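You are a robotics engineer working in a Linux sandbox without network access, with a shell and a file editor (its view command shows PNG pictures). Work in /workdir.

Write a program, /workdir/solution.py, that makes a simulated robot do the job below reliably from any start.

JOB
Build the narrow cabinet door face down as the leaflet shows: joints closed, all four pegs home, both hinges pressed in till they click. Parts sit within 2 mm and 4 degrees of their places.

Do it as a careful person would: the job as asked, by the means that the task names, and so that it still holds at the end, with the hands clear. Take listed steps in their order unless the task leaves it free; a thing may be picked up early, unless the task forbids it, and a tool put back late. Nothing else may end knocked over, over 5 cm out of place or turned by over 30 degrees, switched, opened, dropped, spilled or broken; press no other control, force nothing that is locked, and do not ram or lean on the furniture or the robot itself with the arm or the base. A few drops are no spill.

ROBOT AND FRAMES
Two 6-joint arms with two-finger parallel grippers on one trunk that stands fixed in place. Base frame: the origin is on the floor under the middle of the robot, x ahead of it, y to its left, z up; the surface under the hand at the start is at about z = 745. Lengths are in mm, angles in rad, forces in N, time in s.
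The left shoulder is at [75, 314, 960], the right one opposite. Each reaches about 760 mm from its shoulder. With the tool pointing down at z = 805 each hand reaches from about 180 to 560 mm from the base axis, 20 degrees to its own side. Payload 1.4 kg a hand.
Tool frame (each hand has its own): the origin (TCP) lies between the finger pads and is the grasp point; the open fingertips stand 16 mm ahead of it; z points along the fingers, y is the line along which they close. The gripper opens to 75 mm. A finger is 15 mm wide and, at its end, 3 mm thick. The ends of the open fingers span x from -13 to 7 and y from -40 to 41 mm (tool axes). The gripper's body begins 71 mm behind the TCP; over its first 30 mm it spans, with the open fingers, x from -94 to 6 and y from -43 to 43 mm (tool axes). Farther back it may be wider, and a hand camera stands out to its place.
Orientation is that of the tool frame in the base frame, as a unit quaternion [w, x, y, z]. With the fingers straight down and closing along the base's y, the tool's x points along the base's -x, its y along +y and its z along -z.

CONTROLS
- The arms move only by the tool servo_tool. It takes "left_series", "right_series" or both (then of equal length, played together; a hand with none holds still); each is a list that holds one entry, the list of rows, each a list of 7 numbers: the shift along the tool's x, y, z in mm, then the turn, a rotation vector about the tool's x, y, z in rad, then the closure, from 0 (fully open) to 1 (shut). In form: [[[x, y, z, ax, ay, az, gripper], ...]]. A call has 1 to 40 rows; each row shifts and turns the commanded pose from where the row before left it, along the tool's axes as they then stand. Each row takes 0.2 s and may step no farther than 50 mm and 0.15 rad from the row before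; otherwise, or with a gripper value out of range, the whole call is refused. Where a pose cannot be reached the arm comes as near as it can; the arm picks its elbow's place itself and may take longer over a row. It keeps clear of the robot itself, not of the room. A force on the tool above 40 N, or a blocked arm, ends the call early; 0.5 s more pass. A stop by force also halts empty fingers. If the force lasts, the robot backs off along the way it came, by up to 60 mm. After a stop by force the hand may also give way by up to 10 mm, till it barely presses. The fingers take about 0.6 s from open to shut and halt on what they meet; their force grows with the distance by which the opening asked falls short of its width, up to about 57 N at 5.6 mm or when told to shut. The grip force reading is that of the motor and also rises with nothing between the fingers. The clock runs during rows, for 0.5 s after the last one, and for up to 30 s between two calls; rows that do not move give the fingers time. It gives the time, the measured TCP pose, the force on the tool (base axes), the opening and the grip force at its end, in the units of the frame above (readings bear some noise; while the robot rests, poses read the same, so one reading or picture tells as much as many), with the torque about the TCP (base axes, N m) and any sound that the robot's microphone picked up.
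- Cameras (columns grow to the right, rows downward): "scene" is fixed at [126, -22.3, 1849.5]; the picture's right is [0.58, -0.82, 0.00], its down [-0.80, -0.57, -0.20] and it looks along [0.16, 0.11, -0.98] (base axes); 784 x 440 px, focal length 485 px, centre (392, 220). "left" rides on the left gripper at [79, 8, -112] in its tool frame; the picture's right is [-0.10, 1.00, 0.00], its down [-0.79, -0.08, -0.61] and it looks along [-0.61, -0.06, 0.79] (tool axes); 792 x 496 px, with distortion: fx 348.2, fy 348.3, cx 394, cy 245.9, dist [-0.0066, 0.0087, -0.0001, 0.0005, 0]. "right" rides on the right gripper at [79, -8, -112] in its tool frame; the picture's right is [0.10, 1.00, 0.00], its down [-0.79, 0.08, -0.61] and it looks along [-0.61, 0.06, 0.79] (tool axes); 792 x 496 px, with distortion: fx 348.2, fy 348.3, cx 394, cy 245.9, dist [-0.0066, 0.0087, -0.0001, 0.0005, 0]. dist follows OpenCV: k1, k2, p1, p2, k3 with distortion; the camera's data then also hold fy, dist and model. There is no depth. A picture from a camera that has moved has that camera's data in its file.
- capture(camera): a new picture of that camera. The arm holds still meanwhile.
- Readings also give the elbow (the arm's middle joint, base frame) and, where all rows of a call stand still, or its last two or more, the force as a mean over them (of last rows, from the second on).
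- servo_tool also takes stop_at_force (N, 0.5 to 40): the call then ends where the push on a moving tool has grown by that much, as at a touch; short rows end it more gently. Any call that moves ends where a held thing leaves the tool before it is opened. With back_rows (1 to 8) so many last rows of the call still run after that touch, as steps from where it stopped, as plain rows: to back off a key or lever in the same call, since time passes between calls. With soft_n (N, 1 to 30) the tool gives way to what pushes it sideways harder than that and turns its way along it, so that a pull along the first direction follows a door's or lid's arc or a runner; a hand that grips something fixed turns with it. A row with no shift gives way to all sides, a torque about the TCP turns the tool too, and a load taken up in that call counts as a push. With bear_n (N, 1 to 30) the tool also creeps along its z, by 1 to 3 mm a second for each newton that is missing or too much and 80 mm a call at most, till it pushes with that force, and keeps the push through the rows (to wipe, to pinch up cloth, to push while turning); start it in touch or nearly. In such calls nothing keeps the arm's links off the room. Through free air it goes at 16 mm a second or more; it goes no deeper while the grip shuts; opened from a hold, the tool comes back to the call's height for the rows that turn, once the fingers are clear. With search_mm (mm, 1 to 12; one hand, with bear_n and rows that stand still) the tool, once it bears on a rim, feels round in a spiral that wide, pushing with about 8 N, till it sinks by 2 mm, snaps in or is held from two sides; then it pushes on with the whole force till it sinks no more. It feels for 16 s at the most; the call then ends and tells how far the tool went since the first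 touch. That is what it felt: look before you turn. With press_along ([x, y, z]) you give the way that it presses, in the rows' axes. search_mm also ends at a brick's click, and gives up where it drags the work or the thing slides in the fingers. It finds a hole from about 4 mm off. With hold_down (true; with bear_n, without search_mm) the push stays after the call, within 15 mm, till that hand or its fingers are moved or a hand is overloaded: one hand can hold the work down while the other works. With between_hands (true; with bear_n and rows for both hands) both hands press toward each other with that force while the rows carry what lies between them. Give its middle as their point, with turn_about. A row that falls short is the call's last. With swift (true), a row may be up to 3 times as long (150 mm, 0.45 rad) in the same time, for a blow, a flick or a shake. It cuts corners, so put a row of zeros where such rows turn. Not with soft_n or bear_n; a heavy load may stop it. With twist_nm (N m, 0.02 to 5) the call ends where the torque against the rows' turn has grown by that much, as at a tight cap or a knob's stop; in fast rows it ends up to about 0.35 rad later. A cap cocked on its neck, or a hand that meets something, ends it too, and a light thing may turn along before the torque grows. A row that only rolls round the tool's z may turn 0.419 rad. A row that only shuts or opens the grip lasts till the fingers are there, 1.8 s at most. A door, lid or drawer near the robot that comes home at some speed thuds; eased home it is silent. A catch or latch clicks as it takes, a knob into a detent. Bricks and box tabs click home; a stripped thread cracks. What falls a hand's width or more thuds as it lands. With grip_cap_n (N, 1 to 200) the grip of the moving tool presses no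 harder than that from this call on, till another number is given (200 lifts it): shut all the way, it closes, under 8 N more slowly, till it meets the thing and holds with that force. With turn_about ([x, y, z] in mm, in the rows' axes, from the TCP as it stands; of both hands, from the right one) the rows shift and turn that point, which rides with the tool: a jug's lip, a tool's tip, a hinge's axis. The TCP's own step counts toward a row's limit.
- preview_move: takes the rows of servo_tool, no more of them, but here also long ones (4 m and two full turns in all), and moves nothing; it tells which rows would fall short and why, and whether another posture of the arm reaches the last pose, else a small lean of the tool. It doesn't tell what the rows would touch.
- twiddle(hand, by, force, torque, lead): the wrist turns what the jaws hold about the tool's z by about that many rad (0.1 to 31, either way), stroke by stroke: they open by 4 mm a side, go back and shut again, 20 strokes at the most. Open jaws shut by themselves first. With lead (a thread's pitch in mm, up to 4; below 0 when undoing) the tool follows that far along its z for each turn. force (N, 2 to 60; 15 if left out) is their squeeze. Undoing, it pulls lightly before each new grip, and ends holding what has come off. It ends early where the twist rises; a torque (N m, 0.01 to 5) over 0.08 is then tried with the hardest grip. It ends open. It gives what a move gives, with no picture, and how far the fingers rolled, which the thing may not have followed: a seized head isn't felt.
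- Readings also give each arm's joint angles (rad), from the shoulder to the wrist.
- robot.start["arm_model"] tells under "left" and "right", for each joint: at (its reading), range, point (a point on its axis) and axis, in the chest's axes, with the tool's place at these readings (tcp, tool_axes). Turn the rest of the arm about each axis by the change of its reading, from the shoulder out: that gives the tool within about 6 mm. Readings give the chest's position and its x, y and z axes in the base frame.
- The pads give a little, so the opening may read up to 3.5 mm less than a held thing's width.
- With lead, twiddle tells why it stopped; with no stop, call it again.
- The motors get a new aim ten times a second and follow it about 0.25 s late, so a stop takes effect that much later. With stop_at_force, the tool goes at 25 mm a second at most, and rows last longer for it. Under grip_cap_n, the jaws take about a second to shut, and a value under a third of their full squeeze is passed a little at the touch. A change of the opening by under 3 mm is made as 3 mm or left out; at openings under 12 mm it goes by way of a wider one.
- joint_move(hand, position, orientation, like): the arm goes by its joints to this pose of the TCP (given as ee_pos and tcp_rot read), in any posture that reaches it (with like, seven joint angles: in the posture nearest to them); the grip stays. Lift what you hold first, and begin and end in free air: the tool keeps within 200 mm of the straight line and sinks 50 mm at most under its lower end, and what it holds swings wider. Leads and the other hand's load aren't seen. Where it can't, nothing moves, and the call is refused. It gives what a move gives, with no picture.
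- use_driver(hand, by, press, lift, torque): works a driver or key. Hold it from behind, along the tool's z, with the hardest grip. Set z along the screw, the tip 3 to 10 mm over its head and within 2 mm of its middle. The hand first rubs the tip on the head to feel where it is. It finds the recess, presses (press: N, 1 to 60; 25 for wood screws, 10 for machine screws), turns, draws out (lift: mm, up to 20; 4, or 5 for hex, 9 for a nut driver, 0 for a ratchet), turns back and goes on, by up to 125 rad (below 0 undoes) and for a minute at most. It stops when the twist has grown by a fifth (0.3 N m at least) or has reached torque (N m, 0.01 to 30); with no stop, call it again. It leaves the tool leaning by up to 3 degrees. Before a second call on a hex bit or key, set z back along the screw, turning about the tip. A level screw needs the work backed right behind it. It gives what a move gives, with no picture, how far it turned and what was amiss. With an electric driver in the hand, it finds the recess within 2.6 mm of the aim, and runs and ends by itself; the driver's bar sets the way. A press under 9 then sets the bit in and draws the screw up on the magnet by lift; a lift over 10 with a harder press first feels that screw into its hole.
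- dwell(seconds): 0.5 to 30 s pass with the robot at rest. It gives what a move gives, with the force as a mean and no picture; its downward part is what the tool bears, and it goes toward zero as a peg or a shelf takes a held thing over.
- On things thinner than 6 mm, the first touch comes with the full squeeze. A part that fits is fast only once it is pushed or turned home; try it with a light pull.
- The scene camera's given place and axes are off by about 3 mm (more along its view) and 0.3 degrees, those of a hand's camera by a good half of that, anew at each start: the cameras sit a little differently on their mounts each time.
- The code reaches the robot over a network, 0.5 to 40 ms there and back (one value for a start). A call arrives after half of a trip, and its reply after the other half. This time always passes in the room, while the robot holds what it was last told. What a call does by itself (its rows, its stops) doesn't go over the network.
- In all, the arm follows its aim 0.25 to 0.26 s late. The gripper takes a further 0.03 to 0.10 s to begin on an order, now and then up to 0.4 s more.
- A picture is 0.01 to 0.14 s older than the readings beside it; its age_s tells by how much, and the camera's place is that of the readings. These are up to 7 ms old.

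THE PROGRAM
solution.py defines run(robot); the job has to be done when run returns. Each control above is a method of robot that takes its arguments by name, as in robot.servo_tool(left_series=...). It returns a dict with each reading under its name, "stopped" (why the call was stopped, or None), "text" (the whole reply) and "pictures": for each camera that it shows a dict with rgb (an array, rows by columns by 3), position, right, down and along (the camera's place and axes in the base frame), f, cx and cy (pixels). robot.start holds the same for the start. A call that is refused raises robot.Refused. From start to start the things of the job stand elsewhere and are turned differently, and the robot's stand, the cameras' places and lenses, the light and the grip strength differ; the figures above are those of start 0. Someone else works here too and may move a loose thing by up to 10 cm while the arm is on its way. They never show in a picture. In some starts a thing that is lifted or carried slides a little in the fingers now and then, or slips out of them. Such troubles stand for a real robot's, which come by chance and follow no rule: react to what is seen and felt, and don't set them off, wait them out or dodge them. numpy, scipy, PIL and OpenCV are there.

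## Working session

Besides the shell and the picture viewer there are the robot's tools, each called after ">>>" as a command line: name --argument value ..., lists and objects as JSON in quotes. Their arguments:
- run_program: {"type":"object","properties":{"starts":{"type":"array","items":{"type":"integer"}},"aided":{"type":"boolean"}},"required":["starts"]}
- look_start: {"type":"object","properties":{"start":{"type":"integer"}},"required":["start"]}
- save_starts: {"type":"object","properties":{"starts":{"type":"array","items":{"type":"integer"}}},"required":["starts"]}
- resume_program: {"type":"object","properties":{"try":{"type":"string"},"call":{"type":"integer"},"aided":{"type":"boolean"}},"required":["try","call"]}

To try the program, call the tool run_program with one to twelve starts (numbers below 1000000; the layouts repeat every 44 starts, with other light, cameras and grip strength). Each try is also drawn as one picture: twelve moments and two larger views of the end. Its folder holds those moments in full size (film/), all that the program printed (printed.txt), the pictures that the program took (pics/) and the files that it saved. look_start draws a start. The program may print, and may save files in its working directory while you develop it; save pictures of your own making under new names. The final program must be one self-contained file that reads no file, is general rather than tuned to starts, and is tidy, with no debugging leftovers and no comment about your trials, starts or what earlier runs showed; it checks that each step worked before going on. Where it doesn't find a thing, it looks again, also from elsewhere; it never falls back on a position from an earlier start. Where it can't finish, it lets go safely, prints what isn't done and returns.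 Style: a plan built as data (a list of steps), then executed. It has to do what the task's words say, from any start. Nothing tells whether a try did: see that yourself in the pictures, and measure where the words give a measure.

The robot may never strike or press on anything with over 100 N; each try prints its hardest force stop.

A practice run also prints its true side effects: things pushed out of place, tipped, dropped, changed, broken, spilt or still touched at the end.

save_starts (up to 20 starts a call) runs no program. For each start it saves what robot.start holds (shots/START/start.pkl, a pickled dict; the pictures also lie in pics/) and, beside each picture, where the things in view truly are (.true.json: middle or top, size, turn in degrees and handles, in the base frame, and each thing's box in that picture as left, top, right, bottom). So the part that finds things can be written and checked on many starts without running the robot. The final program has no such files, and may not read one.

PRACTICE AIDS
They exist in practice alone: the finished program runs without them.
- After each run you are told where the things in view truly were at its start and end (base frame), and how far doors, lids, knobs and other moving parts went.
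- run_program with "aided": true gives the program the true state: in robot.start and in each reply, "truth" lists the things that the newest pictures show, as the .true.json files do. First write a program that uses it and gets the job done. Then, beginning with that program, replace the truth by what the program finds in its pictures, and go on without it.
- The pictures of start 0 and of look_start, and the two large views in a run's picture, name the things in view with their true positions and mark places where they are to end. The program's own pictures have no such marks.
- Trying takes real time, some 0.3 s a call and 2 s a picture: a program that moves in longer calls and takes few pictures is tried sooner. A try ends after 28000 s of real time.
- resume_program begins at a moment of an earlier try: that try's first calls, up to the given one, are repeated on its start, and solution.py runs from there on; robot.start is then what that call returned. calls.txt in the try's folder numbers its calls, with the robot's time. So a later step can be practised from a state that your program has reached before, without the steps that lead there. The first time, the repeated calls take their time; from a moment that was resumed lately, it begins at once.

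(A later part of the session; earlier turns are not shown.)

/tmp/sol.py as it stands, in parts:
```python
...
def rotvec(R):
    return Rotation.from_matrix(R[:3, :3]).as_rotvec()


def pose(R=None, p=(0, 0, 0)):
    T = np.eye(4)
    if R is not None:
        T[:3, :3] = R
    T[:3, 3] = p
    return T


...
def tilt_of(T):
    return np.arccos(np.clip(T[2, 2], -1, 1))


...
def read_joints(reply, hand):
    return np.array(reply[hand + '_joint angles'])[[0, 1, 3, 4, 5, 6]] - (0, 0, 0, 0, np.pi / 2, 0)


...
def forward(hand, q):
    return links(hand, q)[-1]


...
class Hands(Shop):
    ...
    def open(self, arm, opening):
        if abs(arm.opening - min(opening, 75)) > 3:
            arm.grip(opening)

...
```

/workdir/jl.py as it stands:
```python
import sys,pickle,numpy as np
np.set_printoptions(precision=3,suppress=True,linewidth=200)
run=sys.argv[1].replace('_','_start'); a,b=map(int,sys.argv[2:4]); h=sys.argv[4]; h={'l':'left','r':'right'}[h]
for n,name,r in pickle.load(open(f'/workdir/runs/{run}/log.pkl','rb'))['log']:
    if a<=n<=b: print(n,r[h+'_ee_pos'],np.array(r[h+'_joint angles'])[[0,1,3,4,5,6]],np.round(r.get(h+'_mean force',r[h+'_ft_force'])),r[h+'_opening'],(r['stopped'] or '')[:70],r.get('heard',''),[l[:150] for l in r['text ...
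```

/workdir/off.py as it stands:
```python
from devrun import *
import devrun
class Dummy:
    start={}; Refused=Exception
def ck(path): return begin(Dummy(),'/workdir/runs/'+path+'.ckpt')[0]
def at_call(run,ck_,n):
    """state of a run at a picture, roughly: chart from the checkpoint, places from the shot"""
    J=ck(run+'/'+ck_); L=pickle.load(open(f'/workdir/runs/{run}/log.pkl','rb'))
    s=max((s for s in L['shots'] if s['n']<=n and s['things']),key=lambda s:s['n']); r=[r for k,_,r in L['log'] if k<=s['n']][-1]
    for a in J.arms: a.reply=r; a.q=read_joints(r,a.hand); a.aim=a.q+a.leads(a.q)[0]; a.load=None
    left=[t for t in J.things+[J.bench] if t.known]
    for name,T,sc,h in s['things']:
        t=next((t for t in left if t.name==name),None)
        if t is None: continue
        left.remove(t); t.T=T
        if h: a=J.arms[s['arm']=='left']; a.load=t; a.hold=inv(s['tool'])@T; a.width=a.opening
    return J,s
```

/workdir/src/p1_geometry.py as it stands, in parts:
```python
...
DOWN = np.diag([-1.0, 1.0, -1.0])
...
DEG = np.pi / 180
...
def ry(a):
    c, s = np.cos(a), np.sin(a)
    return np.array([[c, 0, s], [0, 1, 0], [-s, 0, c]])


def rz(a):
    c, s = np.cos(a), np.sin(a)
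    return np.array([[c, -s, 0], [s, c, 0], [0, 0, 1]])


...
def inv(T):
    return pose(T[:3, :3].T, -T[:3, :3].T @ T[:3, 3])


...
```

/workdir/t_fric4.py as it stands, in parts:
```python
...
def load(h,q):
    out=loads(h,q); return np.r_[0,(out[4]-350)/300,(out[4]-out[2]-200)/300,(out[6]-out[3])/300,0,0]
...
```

```bash
cd /workdir; cat src/p2_shapes.py
```

```text
from p1_geometry import *
# ---------------------------------------------------------------- shapes


class Solid:
    """A convex body: its planes, and its edges with the normals of the two faces that meet there."""

    def __init__(self, corners):
        self.corners = np.array(corners, float)
        hull = ConvexHull(self.corners)
        faces = hull.equations
        self.planes = np.unique(np.round(faces, 5), axis=0)
        self.edges = [(*self.corners[np.delete(triangle, k)], faces[i, :3], faces[j, :3])
                      for i, (triangle, neighbours) in enumerate(zip(hull.simplices, hull.neighbors))
                      for k, j in enumerate(neighbours) if j > i and faces[i, :3] @ faces[j, :3] < 0.9999]

    def distance(self, points):
        return (points @ self.planes[:, :3].T + self.planes[:, 3]).max(1)

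    def hides(self, eye, points, grow=-0.3):
        normals = self.planes[:, :3]
        slope = (points - eye) @ normals.T
        cut = -(normals @ eye + self.planes[:, 3] - grow) / np.where(slope == 0, 1e-9, slope)
        enter, leave = np.where(slope < 0, cut, 0).max(1), np.where(slope >= 0, cut, 1).min(1)
        return np.maximum(enter, 0) < np.minimum(leave, 1)


class Blot:
    """A dark hole, in front of which a dark thing's outline cannot be told."""

    def __init__(self, x, y, z, radius):
        self.centre, self.radius = np.array([x, y, z], float), radius

    def hides(self, eye, points, grow):
        return np.linalg.norm(np.cross(unit(points - eye), self.centre - eye), axis=1) < self.radius + grow


def box(xs, ys, zs):
    return Solid(list(itertools.product(xs, ys, zs)))


def drum(x, y, rings, sides=20):
    angles = np.arange(sides) * 2 * np.pi / sides
    return Solid([(x + r * np.cos(a), y + r * np.sin(a), z) for r, z in rings for a in angles])


class Body:
    """Convex solids with points along their edges, to measure clearances."""

    def __init__(self, solids, step=7.0):
        self.solids = solids
        self.corners = np.vstack([s.corners for s in solids])
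        inner = [a + t * (b - a) for s in solids for a, b, _, _ in s.edges
                 for t in np.linspace(0, 1, int(np.linalg.norm(b - a) / step) + 2)[1:-1]]
        self.points = np.vstack([self.corners] + inner + [s.corners.mean(0) for s in solids])
        self.low, self.high = self.corners.min(0), self.corners.max(0)
        self.middle, self.radius = (self.low + self.high) / 2, np.linalg.norm(self.high - self.low) / 2

    def distance(self, points, enough):
        near = points[(np.maximum(self.low - points, points - self.high) < enough).all(1)]
        return min([enough] + [s.distance(near).min() for s in self.solids]) if len(near) else enough


def clearance(a, place_a, b, place_b, enough=30.0):
    """The distance between two bodies, below zero where they overlap, and no more than enough."""
    T = inv(place_b) @ place_a
    middle = apply(T, a.middle)
    if np.linalg.norm(middle - np.clip(middle, b.low, b.high)) > a.radius + enough:
        return enough
    return min(b.distance(apply(T, a.points), enough), a.distance(apply(inv(T), b.points), enough))


class Shape(Body):
    """A body with the edges that a camera sees: outlines, creases, and lines and holes on its faces.

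    A bright shape is lighter than what is around it; contrast is how strong its edges are likely to be.
    """
    SMOOTH, CREASE, LINE, HOLE = range(4)

    def __init__(self, solids, holes=(), lines=(), step=3.0, bright=True, contrast=1.0):
        super().__init__(solids)
        self.bright, self.contrast, self.blots = bright, contrast, [Blot(*hole) for hole in holes]
        edges = [(a, b, n, m, (n - m) * np.sign(round(n[2] - m[2], 2)), self.CREASE if n @ m < 0.5 else self.SMOOTH)
                 for s in solids for a, b, n, m in s.edges]
        edges += [(np.array(a, float), np.array(b, float), n, n, light, self.LINE) for a, b, n, light in lines]
        rows = []
        for a, b, n, m, light, kind in edges:
            length = np.linalg.norm(b - a)
            count = max(1, round(min(length / step, 5 * np.sqrt(length / step))))
            rows += [np.r_[a + (k + 0.5) / count * (b - a), (b - a) / length, n, m, light, kind] for k in range(count)]
        for x, y, z, r in holes:
            for a in np.linspace(0, 2 * np.pi, int(np.clip(2.5 * r, 12, 32)), endpoint=False):
                c, s = np.cos(a), np.sin(a)
                rows.append(np.r_[x + r * c, y + r * s, z, -s, c, 0, UP, UP, c, s, 0, self.HOLE])
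        rows = np.array(rows)
        bare = [s.distance(rows[:, :3] + 0.3 * rows[:, k:k + 3]) > 0.1 for s in solids for k in (6, 9)]
        rows = rows[np.all(bare, 0) | (rows[:, 15] >= self.LINE)]
        self.edge, self.tangent, self.face_a, self.face_b, self.light = np.split(rows[:, :15], 5, axis=1)
        self.kind = rows[:, 15]

    def seen_from(self, eye):
        """Which edge points show from eye, and toward which side of each the picture is lighter."""
        toward = unit(eye - self.edge)
        a, b = (self.face_a * toward).sum(1), (self.face_b * toward).sum(1)
        outline = (a > 0) != (b > 0)
        shows = outline | ((a > 0) & (b > 0) & (self.kind != self.SMOOTH))
        index = np.flatnonzero(shows & ((self.kind < self.LINE) | (a > 0.2)))
        for s in self.solids:
            index = index[~s.hides(eye, self.edge[index])]
        return index, np.where(outline[:, None], -(self.face_a + self.face_b), self.light)[index]


class Outline:
    """Lines that are seen whole, from one side."""
    bright, contrast = False, 1.0

    def __init__(self, lines, step=2.0):
        pieces = [(a + t * (b - a), unit(b - a)) for line in lines for a, b in zip(line, line[1:])
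                  for t in np.arange(0.5, np.linalg.norm(b - a), step) / np.linalg.norm(b - a)]
        self.edge, self.tangent = np.array(pieces).transpose(1, 0, 2)
        self.kind = np.full(len(pieces), Shape.LINE)

    def seen_from(self, eye):
        return np.arange(len(self.edge)), 0 * self.edge


def stile_shape(bored):
    holes = [(-12, y, 19, 4.15) for y in (-124, 124)]
    if bored:
        holes += [(3.5, y, 19, 17.6) for y in (-62, 62)] + [(-6, y + d, 19, 4.15) for y in (-62, 62) for d in (-24.5, 24.5)]
    return Shape([box((-26, 26), (-150, 150), (0, 19))], holes, [((-26, -141, 13), (-26, 141, 13), (-1, 0, 0), UP)])


def rail_shape():
    tenons = [Solid([(s * x, y, 9.5 + z * half) for x, half in ((24, 3), (48, 3), (52, 1.5)) for y in (-17, 17) for z in (-1, 1)])
              for s in (1, -1)]
    body = [box((-24, 24), (-26, 26), (13, 19)), box((-24, 24), (-19, 26), (6, 13)), box((-24, 24), (-26, 26), (0, 6))]
    return Shape(body + tenons, [(x, 0, 12.5, 4.4) for x in (-38, 38)], step=2)


def hinge_shape():
    cup = [drum(0, 0, [(16, 0), (17.4, 2.2), (17.4, 12)], 24), drum(0, 0, [(18, 12), (18, 13)], 24)]
    flange = [box((-18.25, 0.5), (-32, 32), (12, 13))]
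    dowels = [drum(-9.5, y, [(2.5, 0.5), (4.1, 3), (4.1, 12)], 10) for y in (-24.5, 24.5)]
    arm = [box((-4, 6.5), (-5.5, 5.5), (12, 23.5)), box((-5.5, 7.75), (-8, 8), (23.5, 72))]
    return Shape(cup + flange + dowels + arm, step=2, bright=False)


BORED_STILE, PLAIN_STILE, RAIL, HINGE = stile_shape(True), stile_shape(False), rail_shape(), hinge_shape()
FLANGE_DOWN, FLANGE_UP = pose(ry(-105 * DEG), (0, 0, 21)), pose(ry(99 * DEG), (0, 0, 20))
PANEL = Shape([box((-29.5, 29.5), (-103, 103), (6.5, 12)), box((-17, 17), (-91, 91), (0, 6.5))])
PEG = Shape([drum(0, 0, [(2.55, 0), (3.75, 2), (3.75, 34), (2.55, 36)], 12)], step=1.5, bright=False, contrast=0.4)
HELD_PEG = Shape(PEG.solids, [(0, 0, 36, 2.55)], step=1.5, bright=False, contrast=0.4)

BOARD_Z = 754.0
BOARD, FENCE, PEG_BLOCK = box((-280.5, 254.5), (-410, 410), (-9, 0)), box((31.6, 46), (-160, 160), (0, 14)), box((-62, 12), (223, 292), (0, 12))
BENCH = Shape([BOARD, FENCE, PEG_BLOCK], step=5, bright=False)
PEG_STORE = [(-50, 235), (-50, 280), (0, 235), (0, 280)]
BENCH.blots = [Blot(x, y, 12, 4.6) for x, y in PEG_STORE]
LEAFLET = Body([Solid([(x, y, z) for x, z in ((52, 0), (218, 275), (250, 275), (250, 0)) for y in (-212, 212)])], 15)
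TABLE = Body([box((-900, 900), (-900, 900), (-60, -9))], 2000)
GROUND, FITTINGS = Body([BOARD] + TABLE.solids, 2000), Body([FENCE, PEG_BLOCK])
BESIDE_BOARD = Body([box((-280, 250), (-800, -425), (-9, 40))], 25)
SHELF = Body([box((-100, 175), (-428, 428), (788, 857))], 15)

FINGER = np.array([(7, 0, 15), (7, 2.5, 15), (-6, 0, 16.4), (-6, 2.5, 16.4), (7, 25, -56), (7, 27, -72), (7, 0, -72),
                   (-60, 0, -50), (-60, 14, -50), (-62, 0, -72), (-62, 27, -72)], float)
FINGER_OUTLINE = np.array([(-43.3, 0, -38), (-5.9, 0, 16.4), (7, 0.5, 13.8), (7, 2.1, 13.8), (7, 7, -13.2), (7, 18.2, -40)])
FINGERTIP = np.array([0.5, 0.0, 15.7])
FINGER_AXIS = np.array([0.3, 0.0, 0.954])
HANDS = {}


def hand_body(opening):
    """The fingers, the palm, the fingers' slides, the wrist and the camera, in the tool frame."""
    half = round(opening / 2)
    if half not in HANDS:
        fingers = [Solid((FINGER + (0, half, 0)) * (1, s, 1)) for s in (1, -1)]
        HANDS[half] = Body(fingers + [box((-94, 7), (-48, 48), (-104, -64)), box((-94, -50), (-half - 22, half + 22), (-72, -50)),
                                      drum(-44, 0, [(36, -104), (36, -200)], 8), box((0, 98), (-26, 26), (-140, -94))])
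    return HANDS[half]
```

```bash
cd /workdir; python3 jl.py 040_93 705 760 l; python3 - <<'EOF'
import pickle,numpy as np
np.set_printoptions(precision=3,suppress=True,linewidth=200)
L=pickle.load(open('runs/040_start93/log.pkl','rb'))
for n,name,r in L['log']:
    if n in(709,712): print(n,r['text'])
for t in L['trace']:
    if 705<=t['n']<=730: print(t['n'],t['aim'],t['q'],t['aim']-t['q'])
EOF
```

```text
705 [270.0, 297.5, 871.0] [ 0.056 -0.276  2.498  0.613  1.637  0.04 ] [ 1. -1. -0.] 38.4   ["left hand out of reach, approached as far as the arm can: row 16 (row 16: the arm would meet the robot's body; short by 13.0 mm and 0.0 rad)"]
707 [260.9, 294.5, 856.6] [ 0.072 -0.269  2.553  0.567  1.635  0.04 ] [ 1. -1. -0.] 38.4   []
709 [260.5, 295.3, 828.0] [ 0.072 -0.218  2.656  0.386  1.632  0.014] [ 1. -1.  0.] 38.4   []
710 [260.7, 297.8, 827.7] [ 0.072 -0.216  2.656  0.384  1.646  0.014] [ 1. -1. -0.] 38.4   []
711 [260.8, 297.5, 827.4] [ 0.068 -0.223  2.665  0.374  1.639  0.009] [ 1. -1. -0.] 38.4   []
712 [261.1, 297.2, 826.9] [ 0.065 -0.225  2.669  0.367  1.637  0.009] [ 1. -0. -0.] 38.4   []
713 [260.8, 297.5, 827.0] [ 0.065 -0.229  2.672  0.365  1.637  0.009] [ 1. -1. -0.] 38.4   []
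714 [260.7, 298.4, 826.8] [ 0.061 -0.234  2.677  0.361  1.637  0.005] [ 2. -0.  0.] 38.4   []
715 [275.2, 296.0, 830.8] [ 0.068 -0.188  2.627  0.356  1.635  0.005] [-1.  0. -0.] 38.4   []
716 [297.4, 294.8, 871.8] [ 0.065 -0.199  2.445  0.546  1.632  0.002] [-0.  1. -1.] 38.4   []
717 [245.2, 285.6, 947.6] [ 0.094 -0.176  2.11   1.183  1.606  0.052] [-0.  0. -1.] 38.4   []
719 [262.2, 298.2, 866.3] [0.003 0.536 1.859 1.299 1.574 0.037] [-2. -0. -0.] 38.4   []
721 [263.6, 299.5, 856.6] [0.003 0.557 1.868 1.264 1.581 0.035] [ 1. -1. -0.] 38.4   []
723 [253.0, 303.6, 835.2] [0.002 0.627 1.899 1.216 1.604 0.031] [2. 0. 6.] 38.4   []
724 [258.4, 301.6, 833.5] [0.002 0.625 1.892 1.203 1.59  0.031] [ 3. -0.  4.] 38.4   []
725 [261.4, 302.4, 826.4] [0.002 0.625 1.904 1.162 1.595 0.031] [ 2. -0. -1.] 38.4   []
726 [260.5, 302.8, 825.4] [0.002 0.623 1.909 1.157 1.597 0.031] [ 1. -0. -0.] 38.4   []
727 [260.2, 304.9, 825.4] [-0.007  0.623  1.911  1.157  1.599  0.023] [ 2. -1. -1.] 38.4   []
728 [259.4, 305.1, 825.1] [-0.007  0.623  1.915  1.155  1.599  0.021] [ 2. -1. -0.] 38.4   []
729 [279.1, 305.1, 833.3] [-0.005  0.623  1.838  1.19   1.599  0.021] [-1.  0. -0.] 38.4   []
730 [304.9, 305.8, 866.8] [-0.009  0.618  1.674  1.339  1.599  0.021] [-1. -0. -1.] 38.4   []
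731 [241.9, 292.3, 945.4] [ 0.087 -0.178  2.124  1.185  1.634  0.054] [1. 0. 1.] 38.4   []
733 [259.2, 308.8, 860.9] [-0.251  0.621  1.847  1.335  1.388  0.25 ] [-2. -0. -0.] 38.4   []
735 [259.7, 311.1, 854.0] [-0.255  0.623  1.861  1.3    1.396  0.248] [ 0. -0.  1.] 38.4   []
737 [252.7, 311.1, 801.9] [-0.257  0.766  1.895  1.15   1.403  0.241] [ 0. -0.  1.] 38.4   []
738 [255.0, 313.3, 802.3] [-0.257  0.764  1.887  1.152  1.41   0.241] [ 1. -0. -0.] 38.4   []
739 [252.4, 315.0, 800.9] [-0.264  0.764  1.897  1.143  1.417  0.236] [ 1. -0. -0.] 38.4   []
740 [252.2, 315.1, 801.0] [-0.264  0.763  1.899  1.143  1.417  0.232] [ 1.  0. -1.] 38.4   []
741 [251.0, 316.0, 800.6] [-0.267  0.763  1.902  1.141  1.419  0.227] [ 2.  0. -1.] 38.4   []
742 [250.5, 316.3, 800.1] [-0.269  0.763  1.904  1.138  1.421  0.227] [ 2.  0. -1.] 38.4   []
743 [263.6, 318.4, 802.7] [-0.262  0.761  1.859  1.154  1.419  0.229] [-0.  0. -1.] 38.4   []
744 [283.9, 323.3, 858.6] [-0.258  0.674  1.723  1.363  1.421  0.227] [-0.  0. -1.] 38.4   []
745 [237.9, 300.4, 943.7] [ 0.052 -0.197  2.145  1.178  1.637  0.031] [1. 0. 1.] 38.4   []
747 [240.4, 303.3, 855.2] [-0.403  0.833  1.843  1.445  1.211  0.229] [-1. -1.  0.] 38.4   []
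749 [237.2, 303.5, 846.0] [-0.407  0.873  1.843  1.429  1.216  0.223] [ 0. -0.  1.] 38.4   []
751 [232.2, 302.3, 836.2] [-0.412  0.93   1.84   1.424  1.216  0.222] [2. 0. 5.] 38.2   []
752 [231.3, 301.6, 836.6] [-0.408  0.937  1.838  1.429  1.216  0.222] [2. 1. 5.] 38.2   []
753 [230.5, 301.6, 836.6] [-0.414  0.942  1.838  1.433  1.215  0.222] [2. 0. 4.] 38.2   []
754 [230.7, 301.6, 837.1] [-0.412  0.937  1.838  1.433  1.216  0.222] [2. 0. 3.] 38.2   []
755 [230.2, 302.2, 837.0] [-0.415  0.937  1.84   1.433  1.216  0.218] [3. 1. 3.] 38.2   []
756 [228.0, 302.3, 837.4] [-0.419  0.937  1.848  1.429  1.218  0.216] [2. 0. 3.] 38.2   []
757 [236.9, 300.8, 839.5] [-0.396  0.935  1.812  1.45   1.211  0.218] [-1.  0. -0.] 38.4   []
758 [240.5, 298.9, 850.3] [-0.377  0.934  1.785  1.508  1.211  0.218] [-0.  0. -1.] 38.4   []
759 [231.1, 296.5, 941.0] [ 0.079 -0.213  2.171  1.18   1.642  0.047] [1. 0. 1.] 38.4   []
709 time: 1181.7
left_ee_pos: [260.5, 295.3, 828.0]
left_tcp_rot: [0.16, 0.024, 0.987, 0.024]
left_ft_force: [1.1, -0.7, 0.6]
left_mean force: [1.13, -0.79, 0.35]
left_moment: [0.0, 0.02, 0.03]
left_opening: 38.4
left_finger_force: 0.1
left_joint angles: [0.072, -0.218, 0.0, 2.656, 0.386, 1.632, 0.014]
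left_elbow: [23.0, 302.8, 1218.2]
right_ee_pos: [256.4, -334.9, 1001.5]
right_tcp_rot: [0.003, 0.001, 1.0, 0.003]
right_ft_force: [-0.1, 0.3, 0.7]
right_mean force: [0.33, 0.35, 0.01]
right_moment: [0.02, -0.01, -0.03]
right_opening: 58.7
right_finger_force: 0.1
right_joint angles: [-0.15, -0.113, 0.0, 1.847, 1.403, 1.564, -0.147]
right_elbow: [50.0, -298.1, 1222.1]
left joints allow a turn about the tool's z of: [1.92, -2.094]
chest position: [-0.0, -0.1, 960.1]
chest axes: [[1.0, 0.0, 0.0], [0.0, 1.0, 0.0], [0.0, 0.0, 1.0]]
712 time: 1186.3
left_ee_pos: [261.1, 297.2, 826.9]
left_tcp_rot: [0.166, 0.022, 0.986, 0.026]
left_ft_force: [1.4, -0.4, 0.3]
left_mean force: [1.49, -0.47, -0.13]
left_moment: [0.01, 0.03, 0.02]
left_opening: 38.4
left_finger_force: 0.0
left_joint angles: [0.065, -0.225, 0.0, 2.669, 0.367, 1.637, 0.009]
left_elbow: [21.0, 303.2, 1217.1]
right_ee_pos: [256.4, -334.9, 1001.5]
right_tcp_rot: [0.003, 0.001, 1.0, 0.003]
right_ft_force: [0.1, -0.5, 0.2]
right_mean force: [0.37, 0.11, 0.04]
right_moment: [-0.03, 0.0, -0.01]
right_opening: 58.7
right_finger_force: 0.1
right_joint angles: [-0.15, -0.113, 0.0, 1.847, 1.403, 1.564, -0.147]
right_elbow: [50.0, -298.1, 1222.1]
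left joints allow a turn about the tool's z of: [1.92, -2.094]
chest position: [-0.0, -0.1, 960.1]
chest axes: [[1.0, 0.0, 0.0], [0.0, 1.0, 0.0], [0.0, 0.0, 1.0]]
705 [-0.007 -0.396  2.618  0.607  0.04  -0.03 ] [ 0.056 -0.276  2.498  0.613  0.066  0.04 ] [-0.063 -0.12   0.12  -0.006 -0.026 -0.07 ]
707 [ 0.013 -0.388  2.671  0.531  0.042 -0.021] [ 0.072 -0.269  2.553  0.567  0.064  0.04 ] [-0.059 -0.119  0.118 -0.036 -0.022 -0.061]
709 [ 0.012 -0.328  2.781  0.336  0.041 -0.047] [ 0.072 -0.218  2.656  0.386  0.061  0.014] [-0.06  -0.11   0.125 -0.05  -0.02  -0.061]
710 [ 0.01  -0.331  2.782  0.33   0.08  -0.048] [ 0.072 -0.216  2.656  0.384  0.075  0.014] [-0.062 -0.115  0.126 -0.054  0.005 -0.062]
711 [ 0.006 -0.336  2.787  0.325  0.043 -0.053] [ 0.068 -0.223  2.665  0.374  0.068  0.009] [-0.062 -0.113  0.122 -0.049 -0.025 -0.062]
712 [ 0.002 -0.339  2.79   0.321  0.041 -0.056] [ 0.065 -0.225  2.669  0.367  0.066  0.009] [-0.063 -0.114  0.121 -0.046 -0.025 -0.065]
713 [-0.001 -0.343  2.794  0.318  0.04  -0.059] [ 0.065 -0.229  2.672  0.365  0.066  0.009] [-0.066 -0.114  0.122 -0.047 -0.026 -0.068]
714 [-0.004 -0.346  2.797  0.315  0.04  -0.062] [ 0.061 -0.234  2.677  0.361  0.066  0.005] [-0.065 -0.112  0.12  -0.046 -0.027 -0.067]
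715 [ 0.022 -0.275  2.721  0.321  0.042 -0.041] [ 0.068 -0.188  2.627  0.356  0.064  0.005] [-0.046 -0.087  0.094 -0.035 -0.022 -0.046]
716 [ 0.029 -0.315  2.535  0.536  0.042 -0.041] [ 0.065 -0.199  2.445  0.546  0.061  0.002] [-0.036 -0.116  0.09  -0.01  -0.019 -0.043]
717 [ 0.063 -0.305  2.211  1.171  0.025  0.027] [ 0.094 -0.176  2.11   1.183  0.035  0.052] [-0.031 -0.129  0.101 -0.012 -0.011 -0.025]
719 [-0.038  0.488  1.971  1.232  0.013 -0.003] [0.003 0.536 1.859 1.299 0.003 0.037] [-0.041 -0.048  0.112 -0.067  0.01  -0.04 ]
721 [-0.038  0.492  2.011  1.156  0.049 -0.005] [0.003 0.557 1.868 1.264 0.01  0.035] [-0.041 -0.065  0.143 -0.108  0.039 -0.04 ]
723 [-0.044  0.597  2.041  1.057  0.057 -0.01 ] [0.002 0.627 1.899 1.216 0.033 0.031] [-0.046 -0.03   0.142 -0.159  0.024 -0.041]
724 [-0.044  0.553  2.041  1.057  0.023 -0.01 ] [0.002 0.625 1.892 1.203 0.019 0.031] [-0.046 -0.072  0.149 -0.146  0.003 -0.041]
725 [-0.044  0.553  2.041  1.056  0.057 -0.01 ] [0.002 0.625 1.904 1.162 0.024 0.031] [-0.046 -0.072  0.137 -0.106  0.033 -0.041]
726 [-0.048  0.549  2.045  1.052  0.059 -0.014] [0.002 0.623 1.909 1.157 0.026 0.031] [-0.05  -0.074  0.136 -0.105  0.033 -0.045]
727 [-0.052  0.545  2.05   1.047  0.061 -0.018] [-0.007  0.623  1.911  1.157  0.028  0.023] [-0.045 -0.078  0.139 -0.11   0.032 -0.041]
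728 [-0.055  0.541  2.053  1.044  0.061 -0.018] [-0.007  0.623  1.915  1.155  0.028  0.021] [-0.048 -0.082  0.138 -0.111  0.033 -0.039]
729 [-0.043  0.573  1.954  1.12   0.058 -0.015] [-0.005  0.623  1.838  1.19   0.028  0.021] [-0.038 -0.05   0.116 -0.07   0.03  -0.036]
730 [-0.041  0.525  1.807  1.263  0.058 -0.015] [-0.009  0.618  1.674  1.339  0.028  0.021] [-0.032 -0.093  0.133 -0.076  0.03  -0.036]
```

```bash
cd /workdir; python3 - <<'EOF'
import pickle,numpy as np,glob,gc
np.set_printoptions(precision=3,suppress=True,linewidth=200)
for f in sorted(glob.glob('runs/03[5-9]*/log.pkl')+glob.glob('runs/04*/log.pkl')):
    try: L=pickle.load(open(f,'rb'))
    except Exception as e: print(f,e); continue
    for n,name,r in L['log']:
        for l in r['text'].split('\n'):
            if 'out of reach' in l or 'short' in l or 'cannot' in l:
                h='left' if l.startswith('left') else 'right'
                print(f.split('/')[1],n,r[h+'_ee_pos'],r[h+'_tcp_rot'],l[:220].replace('approached as far as the arm can',''))
                print('    keys',[k for k in r if not k.startswith(('left_','right_'))]) if n==705 else None
    del L; gc.collect()
EOF
```

```text
040_start93 705 [270.0, 297.5, 871.0] [0.154, 0.003, 0.988, 0.026] left hand out of reach, : row 16 (row 16: the arm would meet the robot's body; short by 13.0 mm and 0.0 rad)
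    keys ['stopped', 'text', 'time', 'left hand out of reach, approached as far as the arm can', "left joints allow a turn about the tool's z of", 'chest position', 'chest axes']
```

```bash
cd /workdir; ls runs | tr '\n' ' '; python3 - <<'EOF'
import pickle,numpy as np,glob,gc
np.set_printoptions(precision=3,suppress=True,linewidth=200)
for f in sorted(glob.glob('runs/0[0-3]*/log.pkl')):
    try: L=pickle.load(open(f,'rb'))
    except Exception as e: print(f,str(e)[:50]); continue
    for e in L.get('log',[]):
        n,r=e[0],e[-1]
        for l in r.get('text','').split('\n'):
            if 'out of reach' in l or 'short' in l or 'cannot' in l:
                h='left' if l.startswith('left') else 'right'
                print(f.split('/')[1],n,r[h+'_ee_pos'],r[h+'_tcp_rot'],l[:220].replace('approached as far as the arm can',''))
    del L; gc.collect()
EOF
grep -B6 -A3 'met something' runs/039_start90/printed.txt | head -30; ls runs/039_start90
```

```text
004_start5 005_start0 006_start0 006_start12 006_start27 007_start16 007_start31 007_start7 008_start0 009_start0 009_start12 010_start0 011_start0 012_start12 012_start13 012_start20 012_start25 012_start3 012_start30 012_start36 012_start40 012_start43 012_start9 013_start0 013_start36 014_start0 014_start48 015_start0 015_start25 016_start0 016_start25 017_start0 017_start25 018_start0 019_start0 020_start0 021_start0 022_start0 023_start1 024_start0 025_start0 025_start3 025_start30 025_start41 025_start42 025_start9 026_start3 027_start3 028_start0 028_start13 028_start17 028_start30 028_start41 028_start9 029_start13 030_start0 030_start17 030_start22 030_start30 030_start38 030_start9 031_start22 032_start0 032_start17 032_start30 032_start38 032_start41 032_start9 033_start38 034_start38 035_start38 036_start38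 037_start10 037_start14 037_start23 037_start29 037_start34 037_start38 037_start6 037_start9 038_start0 038_start21 038_start23 039_start90 039_start96 039_start99 040_start103 040_start106 040_start107 040_start112 040_start114 040_start116 040_start120 040_start121 040_start123 040_start90 040_start93 040_start96 Setback: the left arm was stopped: stopped in row 26 (left hand): the held thing left the tool; the commanded pose is now the measured one
Setback: the left hand has met something
Setback: the left hand has met something
Setback: the left hand has met something
Setback: the left hand has met something
Setback: the hinge is not where it was
Setback: the left arm was stopped: stopped in row 4 (left hand): the held thing left the tool; the commanded pose is now the measured one
Setback: the hinge does not click
calls.txt
film
film.png
pics
printed.txt
solution.pyTraceback (most recent call last):
  File "<stdin>", line 6, in <module>
AttributeError: 'list' object has no attribute 'get'
```

```bash
cd /workdir; grep -A14 'PASSED near left peg' runs/040_start112/notes.txt | cut -c1-250; python3 jl.py 040_112 457 475 l; grep -v -e 'no place' runs/040_start112/notes.txt | tail -12 | cut -c1-200
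```

```text
[456] PASSED near left peg
[456] ckpt s8 call 456
[456] STEP left hinge 1 inf
[456] fetch hinge left 0.82 True [-135.38  258.19    0.92] 4.06 grip [-3.41  0.   61.93] [ 0.34  0.   -0.94]
[464] took hinge left True 17.30 [-0.02 -0.48 -0.3   0.03 -0.1   0.01]
[466] hold left [15.84 -0.3  60.27] [ -0.85 -15.5    0.82]
[467] SETBACK the left arm was stopped: stopped in row 9 (left hand): the held thing left the tool; the commanded pose is now the measured one 
[471] find hinge True
[471] SETBACK no place to look from 
[473] find hinge True
[473] SETBACK no place to look from 
[475] find hinge True
[475] SETBACK no place to look from 
[477] find hinge True
[477] SETBACK no place to look from 
457 [410.8, 213.6, 852.3] [0.23  0.386 1.868 0.661 1.641 0.36 ] [ 2. -1. -0.] 37.6   []
458 [373.3, 355.6, 865.1] [-0.195  0.194  2.07   0.616  1.489 -0.18 ] [ 2.  0. -0.] 37.6   []
460 [371.6, 355.8, 847.4] [-0.195  0.223  2.114  0.546  1.489 -0.185] [ 0. -0.  1.] 37.6   []
462 [371.7, 355.9, 815.4] [-0.195  0.298  2.166  0.422  1.489 -0.182] [ 0. -0.  1.] 37.6   []
463 [371.8, 355.7, 815.3] [-0.195  0.298  2.166  0.422  1.487 -0.18 ] [0. 0. 3.] 17.3   []
465 [372.0, 355.0, 839.6] [-0.195  0.248  2.117  0.527  1.485 -0.18 ] [ 0. -0. -1.] 17.3   []
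467 [447.9, 281.0, 859.9] [0.035 0.463 1.724 0.709 1.545 0.024] [-3.  0. -0.] 0.0 stopped in row 9 (left hand): the held thing left the tool; the comman  []
468 [447.8, 281.2, 860.2] [0.035 0.463 1.724 0.709 1.545 0.026] [-1.  0.  0.] 0.0   []
469 [447.8, 281.3, 860.2] [0.033 0.461 1.724 0.709 1.545 0.026] [ 0.  0. -0.] 10.0   []
470 [447.7, 281.3, 860.2] [0.033 0.461 1.724 0.709 1.545 0.026] [ 0.  0. -0.] 10.0   []
471 [447.7, 281.3, 860.2] [0.033 0.461 1.724 0.709 1.545 0.026] [ 1.  0. -1.] 10.0   []
472 [447.7, 281.3, 860.2] [0.033 0.461 1.724 0.709 1.545 0.026] [-0.  0.  0.] 10.0   []
473 [447.7, 281.3, 860.2] [0.033 0.461 1.724 0.709 1.545 0.026] [0. 0. 0.] 10.0   []
474 [447.7, 281.3, 860.2] [0.033 0.461 1.724 0.709 1.545 0.026] [-0.  0.  0.] 10.0   []
475 [447.7, 281.3, 860.2] [0.033 0.461 1.724 0.709 1.545 0.026] [-0.  0. -0.] 10.0   []
[577] find hinge True
[579] find hinge True
[581] find hinge True
[583] find hinge True
[585] find hinge True
[587] find hinge True
[589] find hinge True
[591] find hinge True
[593] find hinge True
[595] SETBACK no clear way for the left arm 
[597] SETBACK no clear way for the left arm 
[599] END ['left hinge', 'right hinge', 'panel centred'] time 972.90 cpu 197.98
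```

```bash
cd /workdir; grep -A16 'PASSED panel' runs/040_start123/notes.txt | cut -c1-250; python3 jl.py 040_123 207 228 l; python3 show.py 040_start123 -l 207 230
```

```text
[207] PASSED panel
[207] ckpt s3 call 207
[207] STEP plain stile 1 189.49
[207] fetch plain stile left 7.50 False [-36.56 378.98   0.44] 1.05 grip [ 0.    3.   19.68] [-0.   -0.17 -0.98]
[215] took plain stile left True 51.50 [-0.44 -0.17 -0.49 -0.07  0.23 -0.06]
[218] SETBACK the left arm was stopped: stopped in row 6 (left hand): the held thing left the tool; the commanded pose is now the measured one 
[222] find plain stile True
[224] confirm plain stile 0 0
[224] unconfirmed plain stile True 101.43
[226] confirm plain stile 0.45 0.11
[226] STEP plain stile 2 188.94
[226] SETBACK no grip takes the plain stile to its place 
[228] STEP plain stile 3 188.94
[228] SETBACK no grip takes the plain stile to its place 
[230] STEP plain stile 4 188.94
[230] SETBACK no grip takes the plain stile to its place 
[232] STEP plain stile 5 188.94
208 [483.9, 12.5, 885.4] [0.466 0.897 0.951 1.063 1.388 0.993] [-1.  1. -0.] 74.1   []
209 [515.5, 376.4, 811.4] [-0.154  0.852  1.274  0.829  1.522 -0.316] [0. 0. 1.] 74.1   []
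211 [517.7, 374.5, 797.0] [-0.148  0.871  1.3    0.777  1.522 -0.319] [-0. -0.  1.] 74.1   []
213 [517.0, 373.8, 774.9] [-0.147  0.909  1.323  0.721  1.524 -0.316] [-0. -0.  1.] 74.1   []
214 [517.1, 373.7, 774.7] [-0.147  0.909  1.323  0.719  1.524 -0.316] [0. 1. 3.] 51.5   []
216 [515.0, 373.1, 799.5] [-0.147  0.871  1.29   0.803  1.524 -0.314] [-0.  0. -3.] 51.5   []
218 [517.1, 353.6, 867.0] [-0.108  0.77   1.196  0.97   1.532 -0.232] [ 0. -1.  0.] 0.0 stopped in row 6 (left hand): the held thing left the tool; the comman  []
219 [517.1, 353.9, 867.2] [-0.108  0.768  1.196  0.972  1.532 -0.232] [-1.  0. -0.] 0.0   []
220 [517.2, 354.0, 867.4] [-0.11   0.768  1.194  0.972  1.531 -0.232] [-1. -0. -0.] 9.9   []
221 [517.2, 354.0, 867.2] [-0.11   0.77   1.194  0.972  1.531 -0.232] [-0. -0. -0.] 9.9   []
222 [517.4, 354.1, 867.1] [-0.11   0.77   1.194  0.972  1.532 -0.232] [ 1.  0. -1.] 9.9   []
223 [433.5, 336.5, 1033.4] [-0.106  0.337  1.204  1.318  1.566  0.065] [-1.  0. -1.] 9.9   []
225 [464.2, 439.3, 937.1] [-0.335  0.583  1.218  1.229  1.326 -1.164] [-2. -1. -1.] 9.9   []
227 [464.4, 439.5, 937.2] [-0.335  0.585  1.216  1.229  1.326 -1.164] [-2. -1. -1.] 9.9   []
228 [464.5, 439.7, 937.3] [-0.335  0.585  1.216  1.229  1.326 -1.164] [-2. -1. -0.] 9.9   []
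207 l bor:0.96 pla:0.74 pan:0.81 rai:0.88 rai:0.81 ben:0.92
210 l bor:0.84 pla:0.95 ben:0.87
212 l bor:0.83 pla:0.93 ben:0.90
215 l pla:0.96 ben:0.92
217 l bor:0.88 *pla:0.95 ben:0.92
224 l bor:0.90 rai:0.78 ben:0.91
226 l bor:0.82 pla:0.43 pan:0.70 rai:0.74 rai:0.76 hin:0.53 hin:0.47 ben:0.89
```

View /workdir/runs/040_start123/film.png

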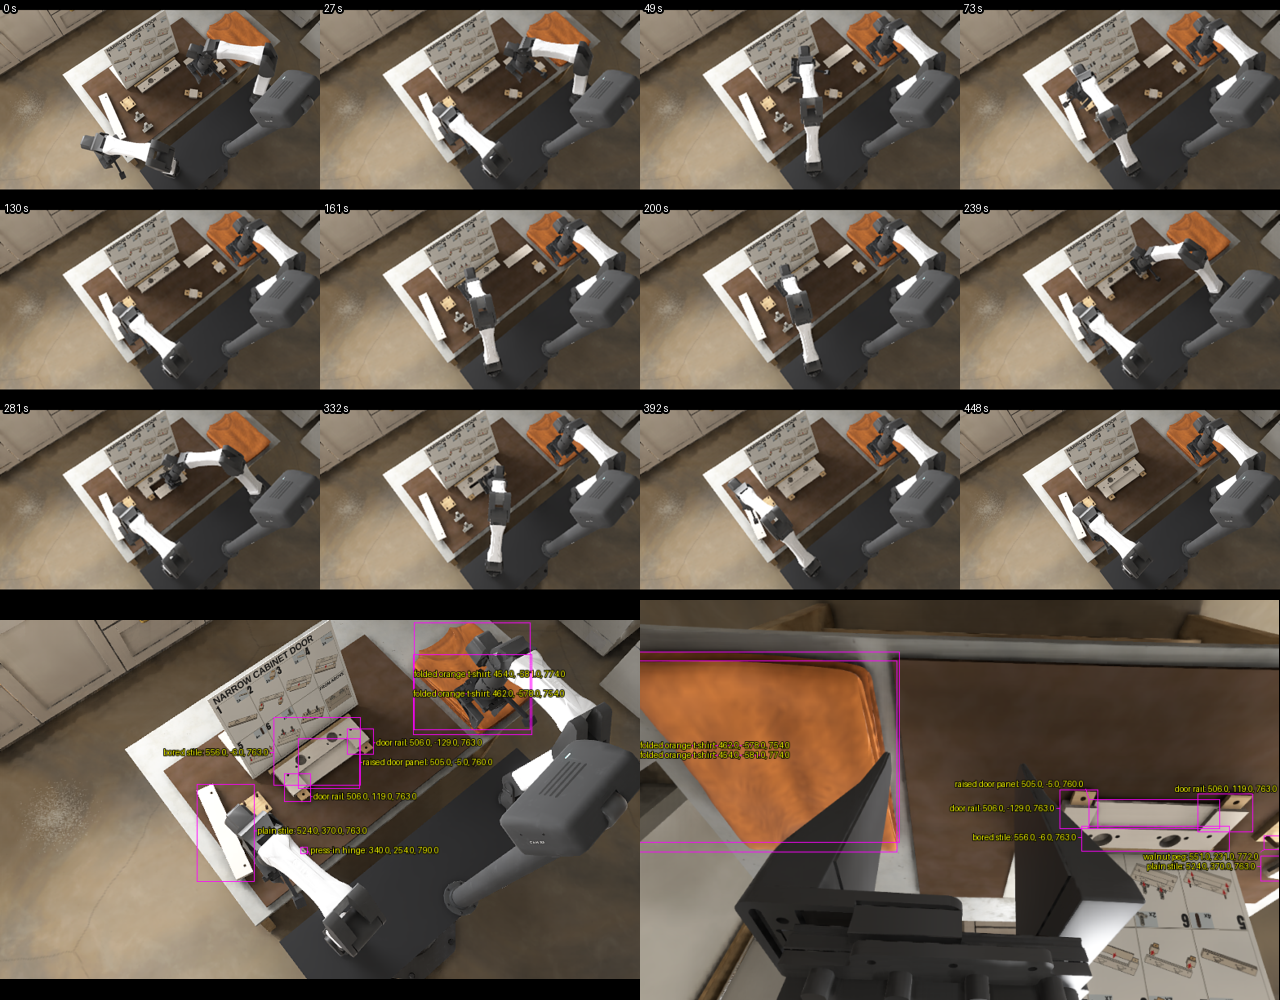

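```bash
cd /workdir; python3 show.py 040_start123 224 226 -c 2; python3 - <<'EOF'
from off import *
L=pickle.load(open('runs/040_start123/log.pkl','rb'))
for s in L['shots']:
    if 215<=s['n']<=226:
        for name,T,sc,h in s['things']:
            if 'plain' in name: print(s['n'],T[:3,3],rotvec(T)/DEG,tilt_of(T)/DEG,sc,h)
        print([ (t['centre'],t['yaw'],t['tilt']) for t in s['truth'] or [] if 'plain' in t['name']])
EOF
```

```text
215 [513.98 384.44 754.63] [ 0.71 -0.88 78.43] 1.046023768500512 0.9555807193219387 False
[]
217 [510.45 384.06 777.09] [ 1.15 -0.07 78.56] 1.062143179302447 0.9503608952206091 True
[]
224 [514.05 363.91 845.87] [ 0.18 -1.37 80.96] 1.2718040738705187 None False
[]
226 [518.05 382.78 754.05] [ 5.08 -7.75 79.39] 8.541115992451635 0.4278518757724601 False
[]
```

View /workdir/v/a.png

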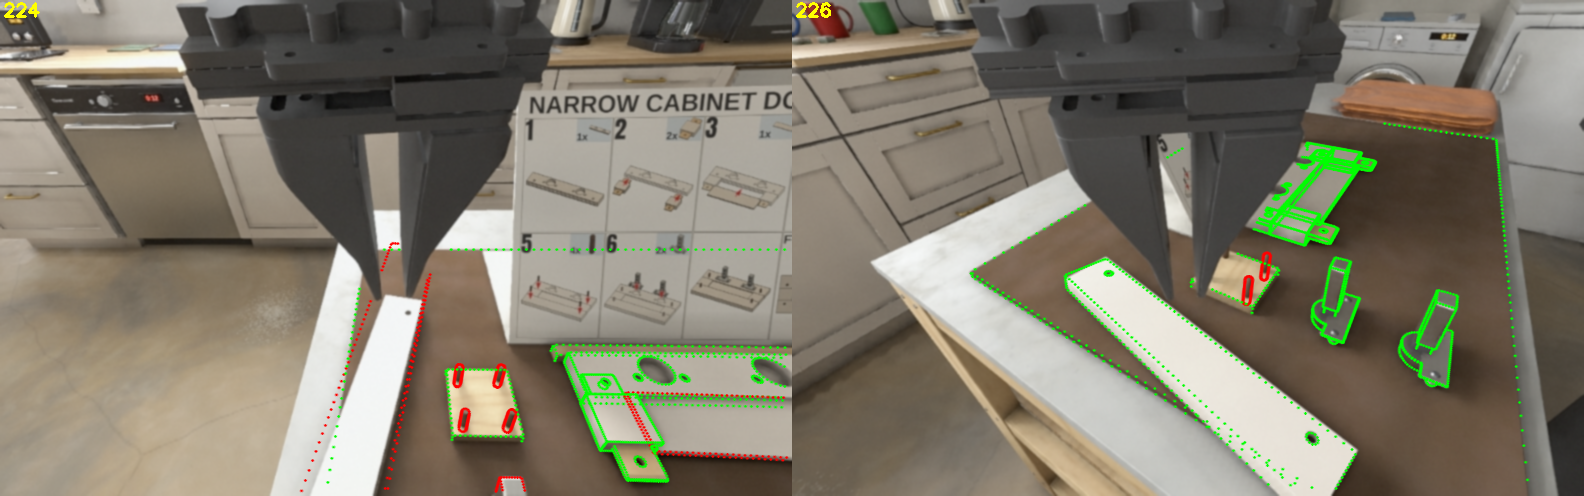

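```bash
cd /workdir; cat stub.py cfg.py; cat > solution.py <<'EOF'
import sys,pickle,itertools,re
sys.path.insert(0,'/workdir/src')
from p2_shapes import *
def run(robot):
    h='left'; T0=forward(h,read_joints(robot.start,h)); out=[]
    for yaw,pitch,y,z in itertools.product((0,45,-45,90,-90),(0,20,40,-25),(180,250,300,380),(800,880)):
        R=rz(yaw*DEG)@ry(-pitch*DEG)@DOWN
        P=[T0,pose(R,(420,y,z+40)),pose(R,(420,y,z)),pose(R,(150,y,z))]
        rows=[]
        for a,b in zip(P,P[1:]):
            s=inv(a)@b; rows.append([*map(float,s[:3,3]),*map(float,rotvec(s)),0.5])
        try: t=robot.preview_move(left_series=[rows])['text']
        except Exception as e: t='ERR '+str(e)
        out.append((yaw,pitch,y,z,t))
    pickle.dump(out,open('prev.pkl','wb')); print(out[0][-1]); print(out[13][-1])
EOF
```

```text
import sys; sys.path.insert(0,'/workdir')
from devrun import *
import cfg
def run(robot):
    J,tap=begin(robot,cfg.CKPT)
    try:
        if cfg.CKPT: J.survey=None; del J.survey; type(J).survey=lambda s: None; J.tries.clear()
        if hasattr(cfg,'setup'): cfg.setup(J)
        left=J.execute([s for k,s in enumerate(PLAN) if k in cfg.STEPS])
        note('END',[s.name for s in left],'time',tap.time,'cpu',time.process_time())
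    except BaseException: note(traceback.format_exc())
    finally: end()
CKPT=None; STEPS=range(12)
```

>>> run_program --starts '[93]' --aided true

```text
start 93: the program ran to its end; ended at 3 s after 160 calls; force stops 0; side effects: none; picture: runs/041_start93/film.png
truly, at the start (base frame, mm): bored stile middle [451.0, 46.0, 763.0], turned -90.0 degrees; plain stile middle [346.0, 411.0, 763.0], turned 0.0 degrees; door rail middle [257.0, -79.0, 763.0], turned 141.0 degrees; door rail middle [230.0, -288.0, 763.0], turned -140.0 degrees; raised door panel middle [405.0, -239.0, 760.0], turned -90.0 degrees; walnut peg middle [401.0, 326.0, 772.0], turned -90.0 degrees; walnut peg middle [401.0, 281.0, 772.0], turned -90.0 degrees; walnut peg middle [451.0, 326.0, 772.0], turned -90.0 degrees; walnut peg middle [451.0, 281.0, 772.0], turned -90.0 degrees; press-in hinge middle [240.0, 304.0, 790.0], turned -90.0 degrees; press-in hinge middle [320.0, 304.0, 790.0], turned -90.0 degrees; door layout board middle [438.0, 46.0, 756.0], turned -90.0 degrees; cabinet door leaflet middle [601.0, 46.0, 887.0], turned -90.0 degrees
truly, at the end (base frame, mm): bored stile middle [451.0, 46.0, 763.0], turned -90.0 degrees; plain stile middle [346.0, 411.0, 763.0], turned 0.0 degrees; door rail middle [257.0, -79.0, 763.0], turned 141.0 degrees; door rail middle [230.0, -288.0, 763.0], turned -140.0 degrees; raised door panel middle [405.0, -239.0, 760.0], turned -90.0 degrees; walnut peg middle [401.0, 326.0, 772.0], turned -90.0 degrees; walnut peg middle [401.0, 281.0, 772.0], turned -90.0 degrees; walnut peg middle [451.0, 326.0, 772.0], turned -90.0 degrees; walnut peg middle [451.0, 281.0, 772.0], turned -90.0 degrees; press-in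 hinge middle [240.0, 304.0, 790.0], turned -90.0 degrees; press-in hinge middle [320.0, 304.0, 790.0], turned -90.0 degrees; door layout board middle [438.0, 46.0, 756.0], turned -90.0 degrees; cabinet door leaflet middle [601.0, 46.0, 887.0], turned -90.0 degrees
left hand would fall short: row 3 (row 3: the arm would meet the robot's body; short by 21.0 mm and 0.0 rad; no clear posture reaches the last pose from here)
left hand would fall short: row 3 (row 3: the arm would meet the robot's body; short by 117.0 mm and 0.0 rad; no clear posture reaches the last pose from here)
```

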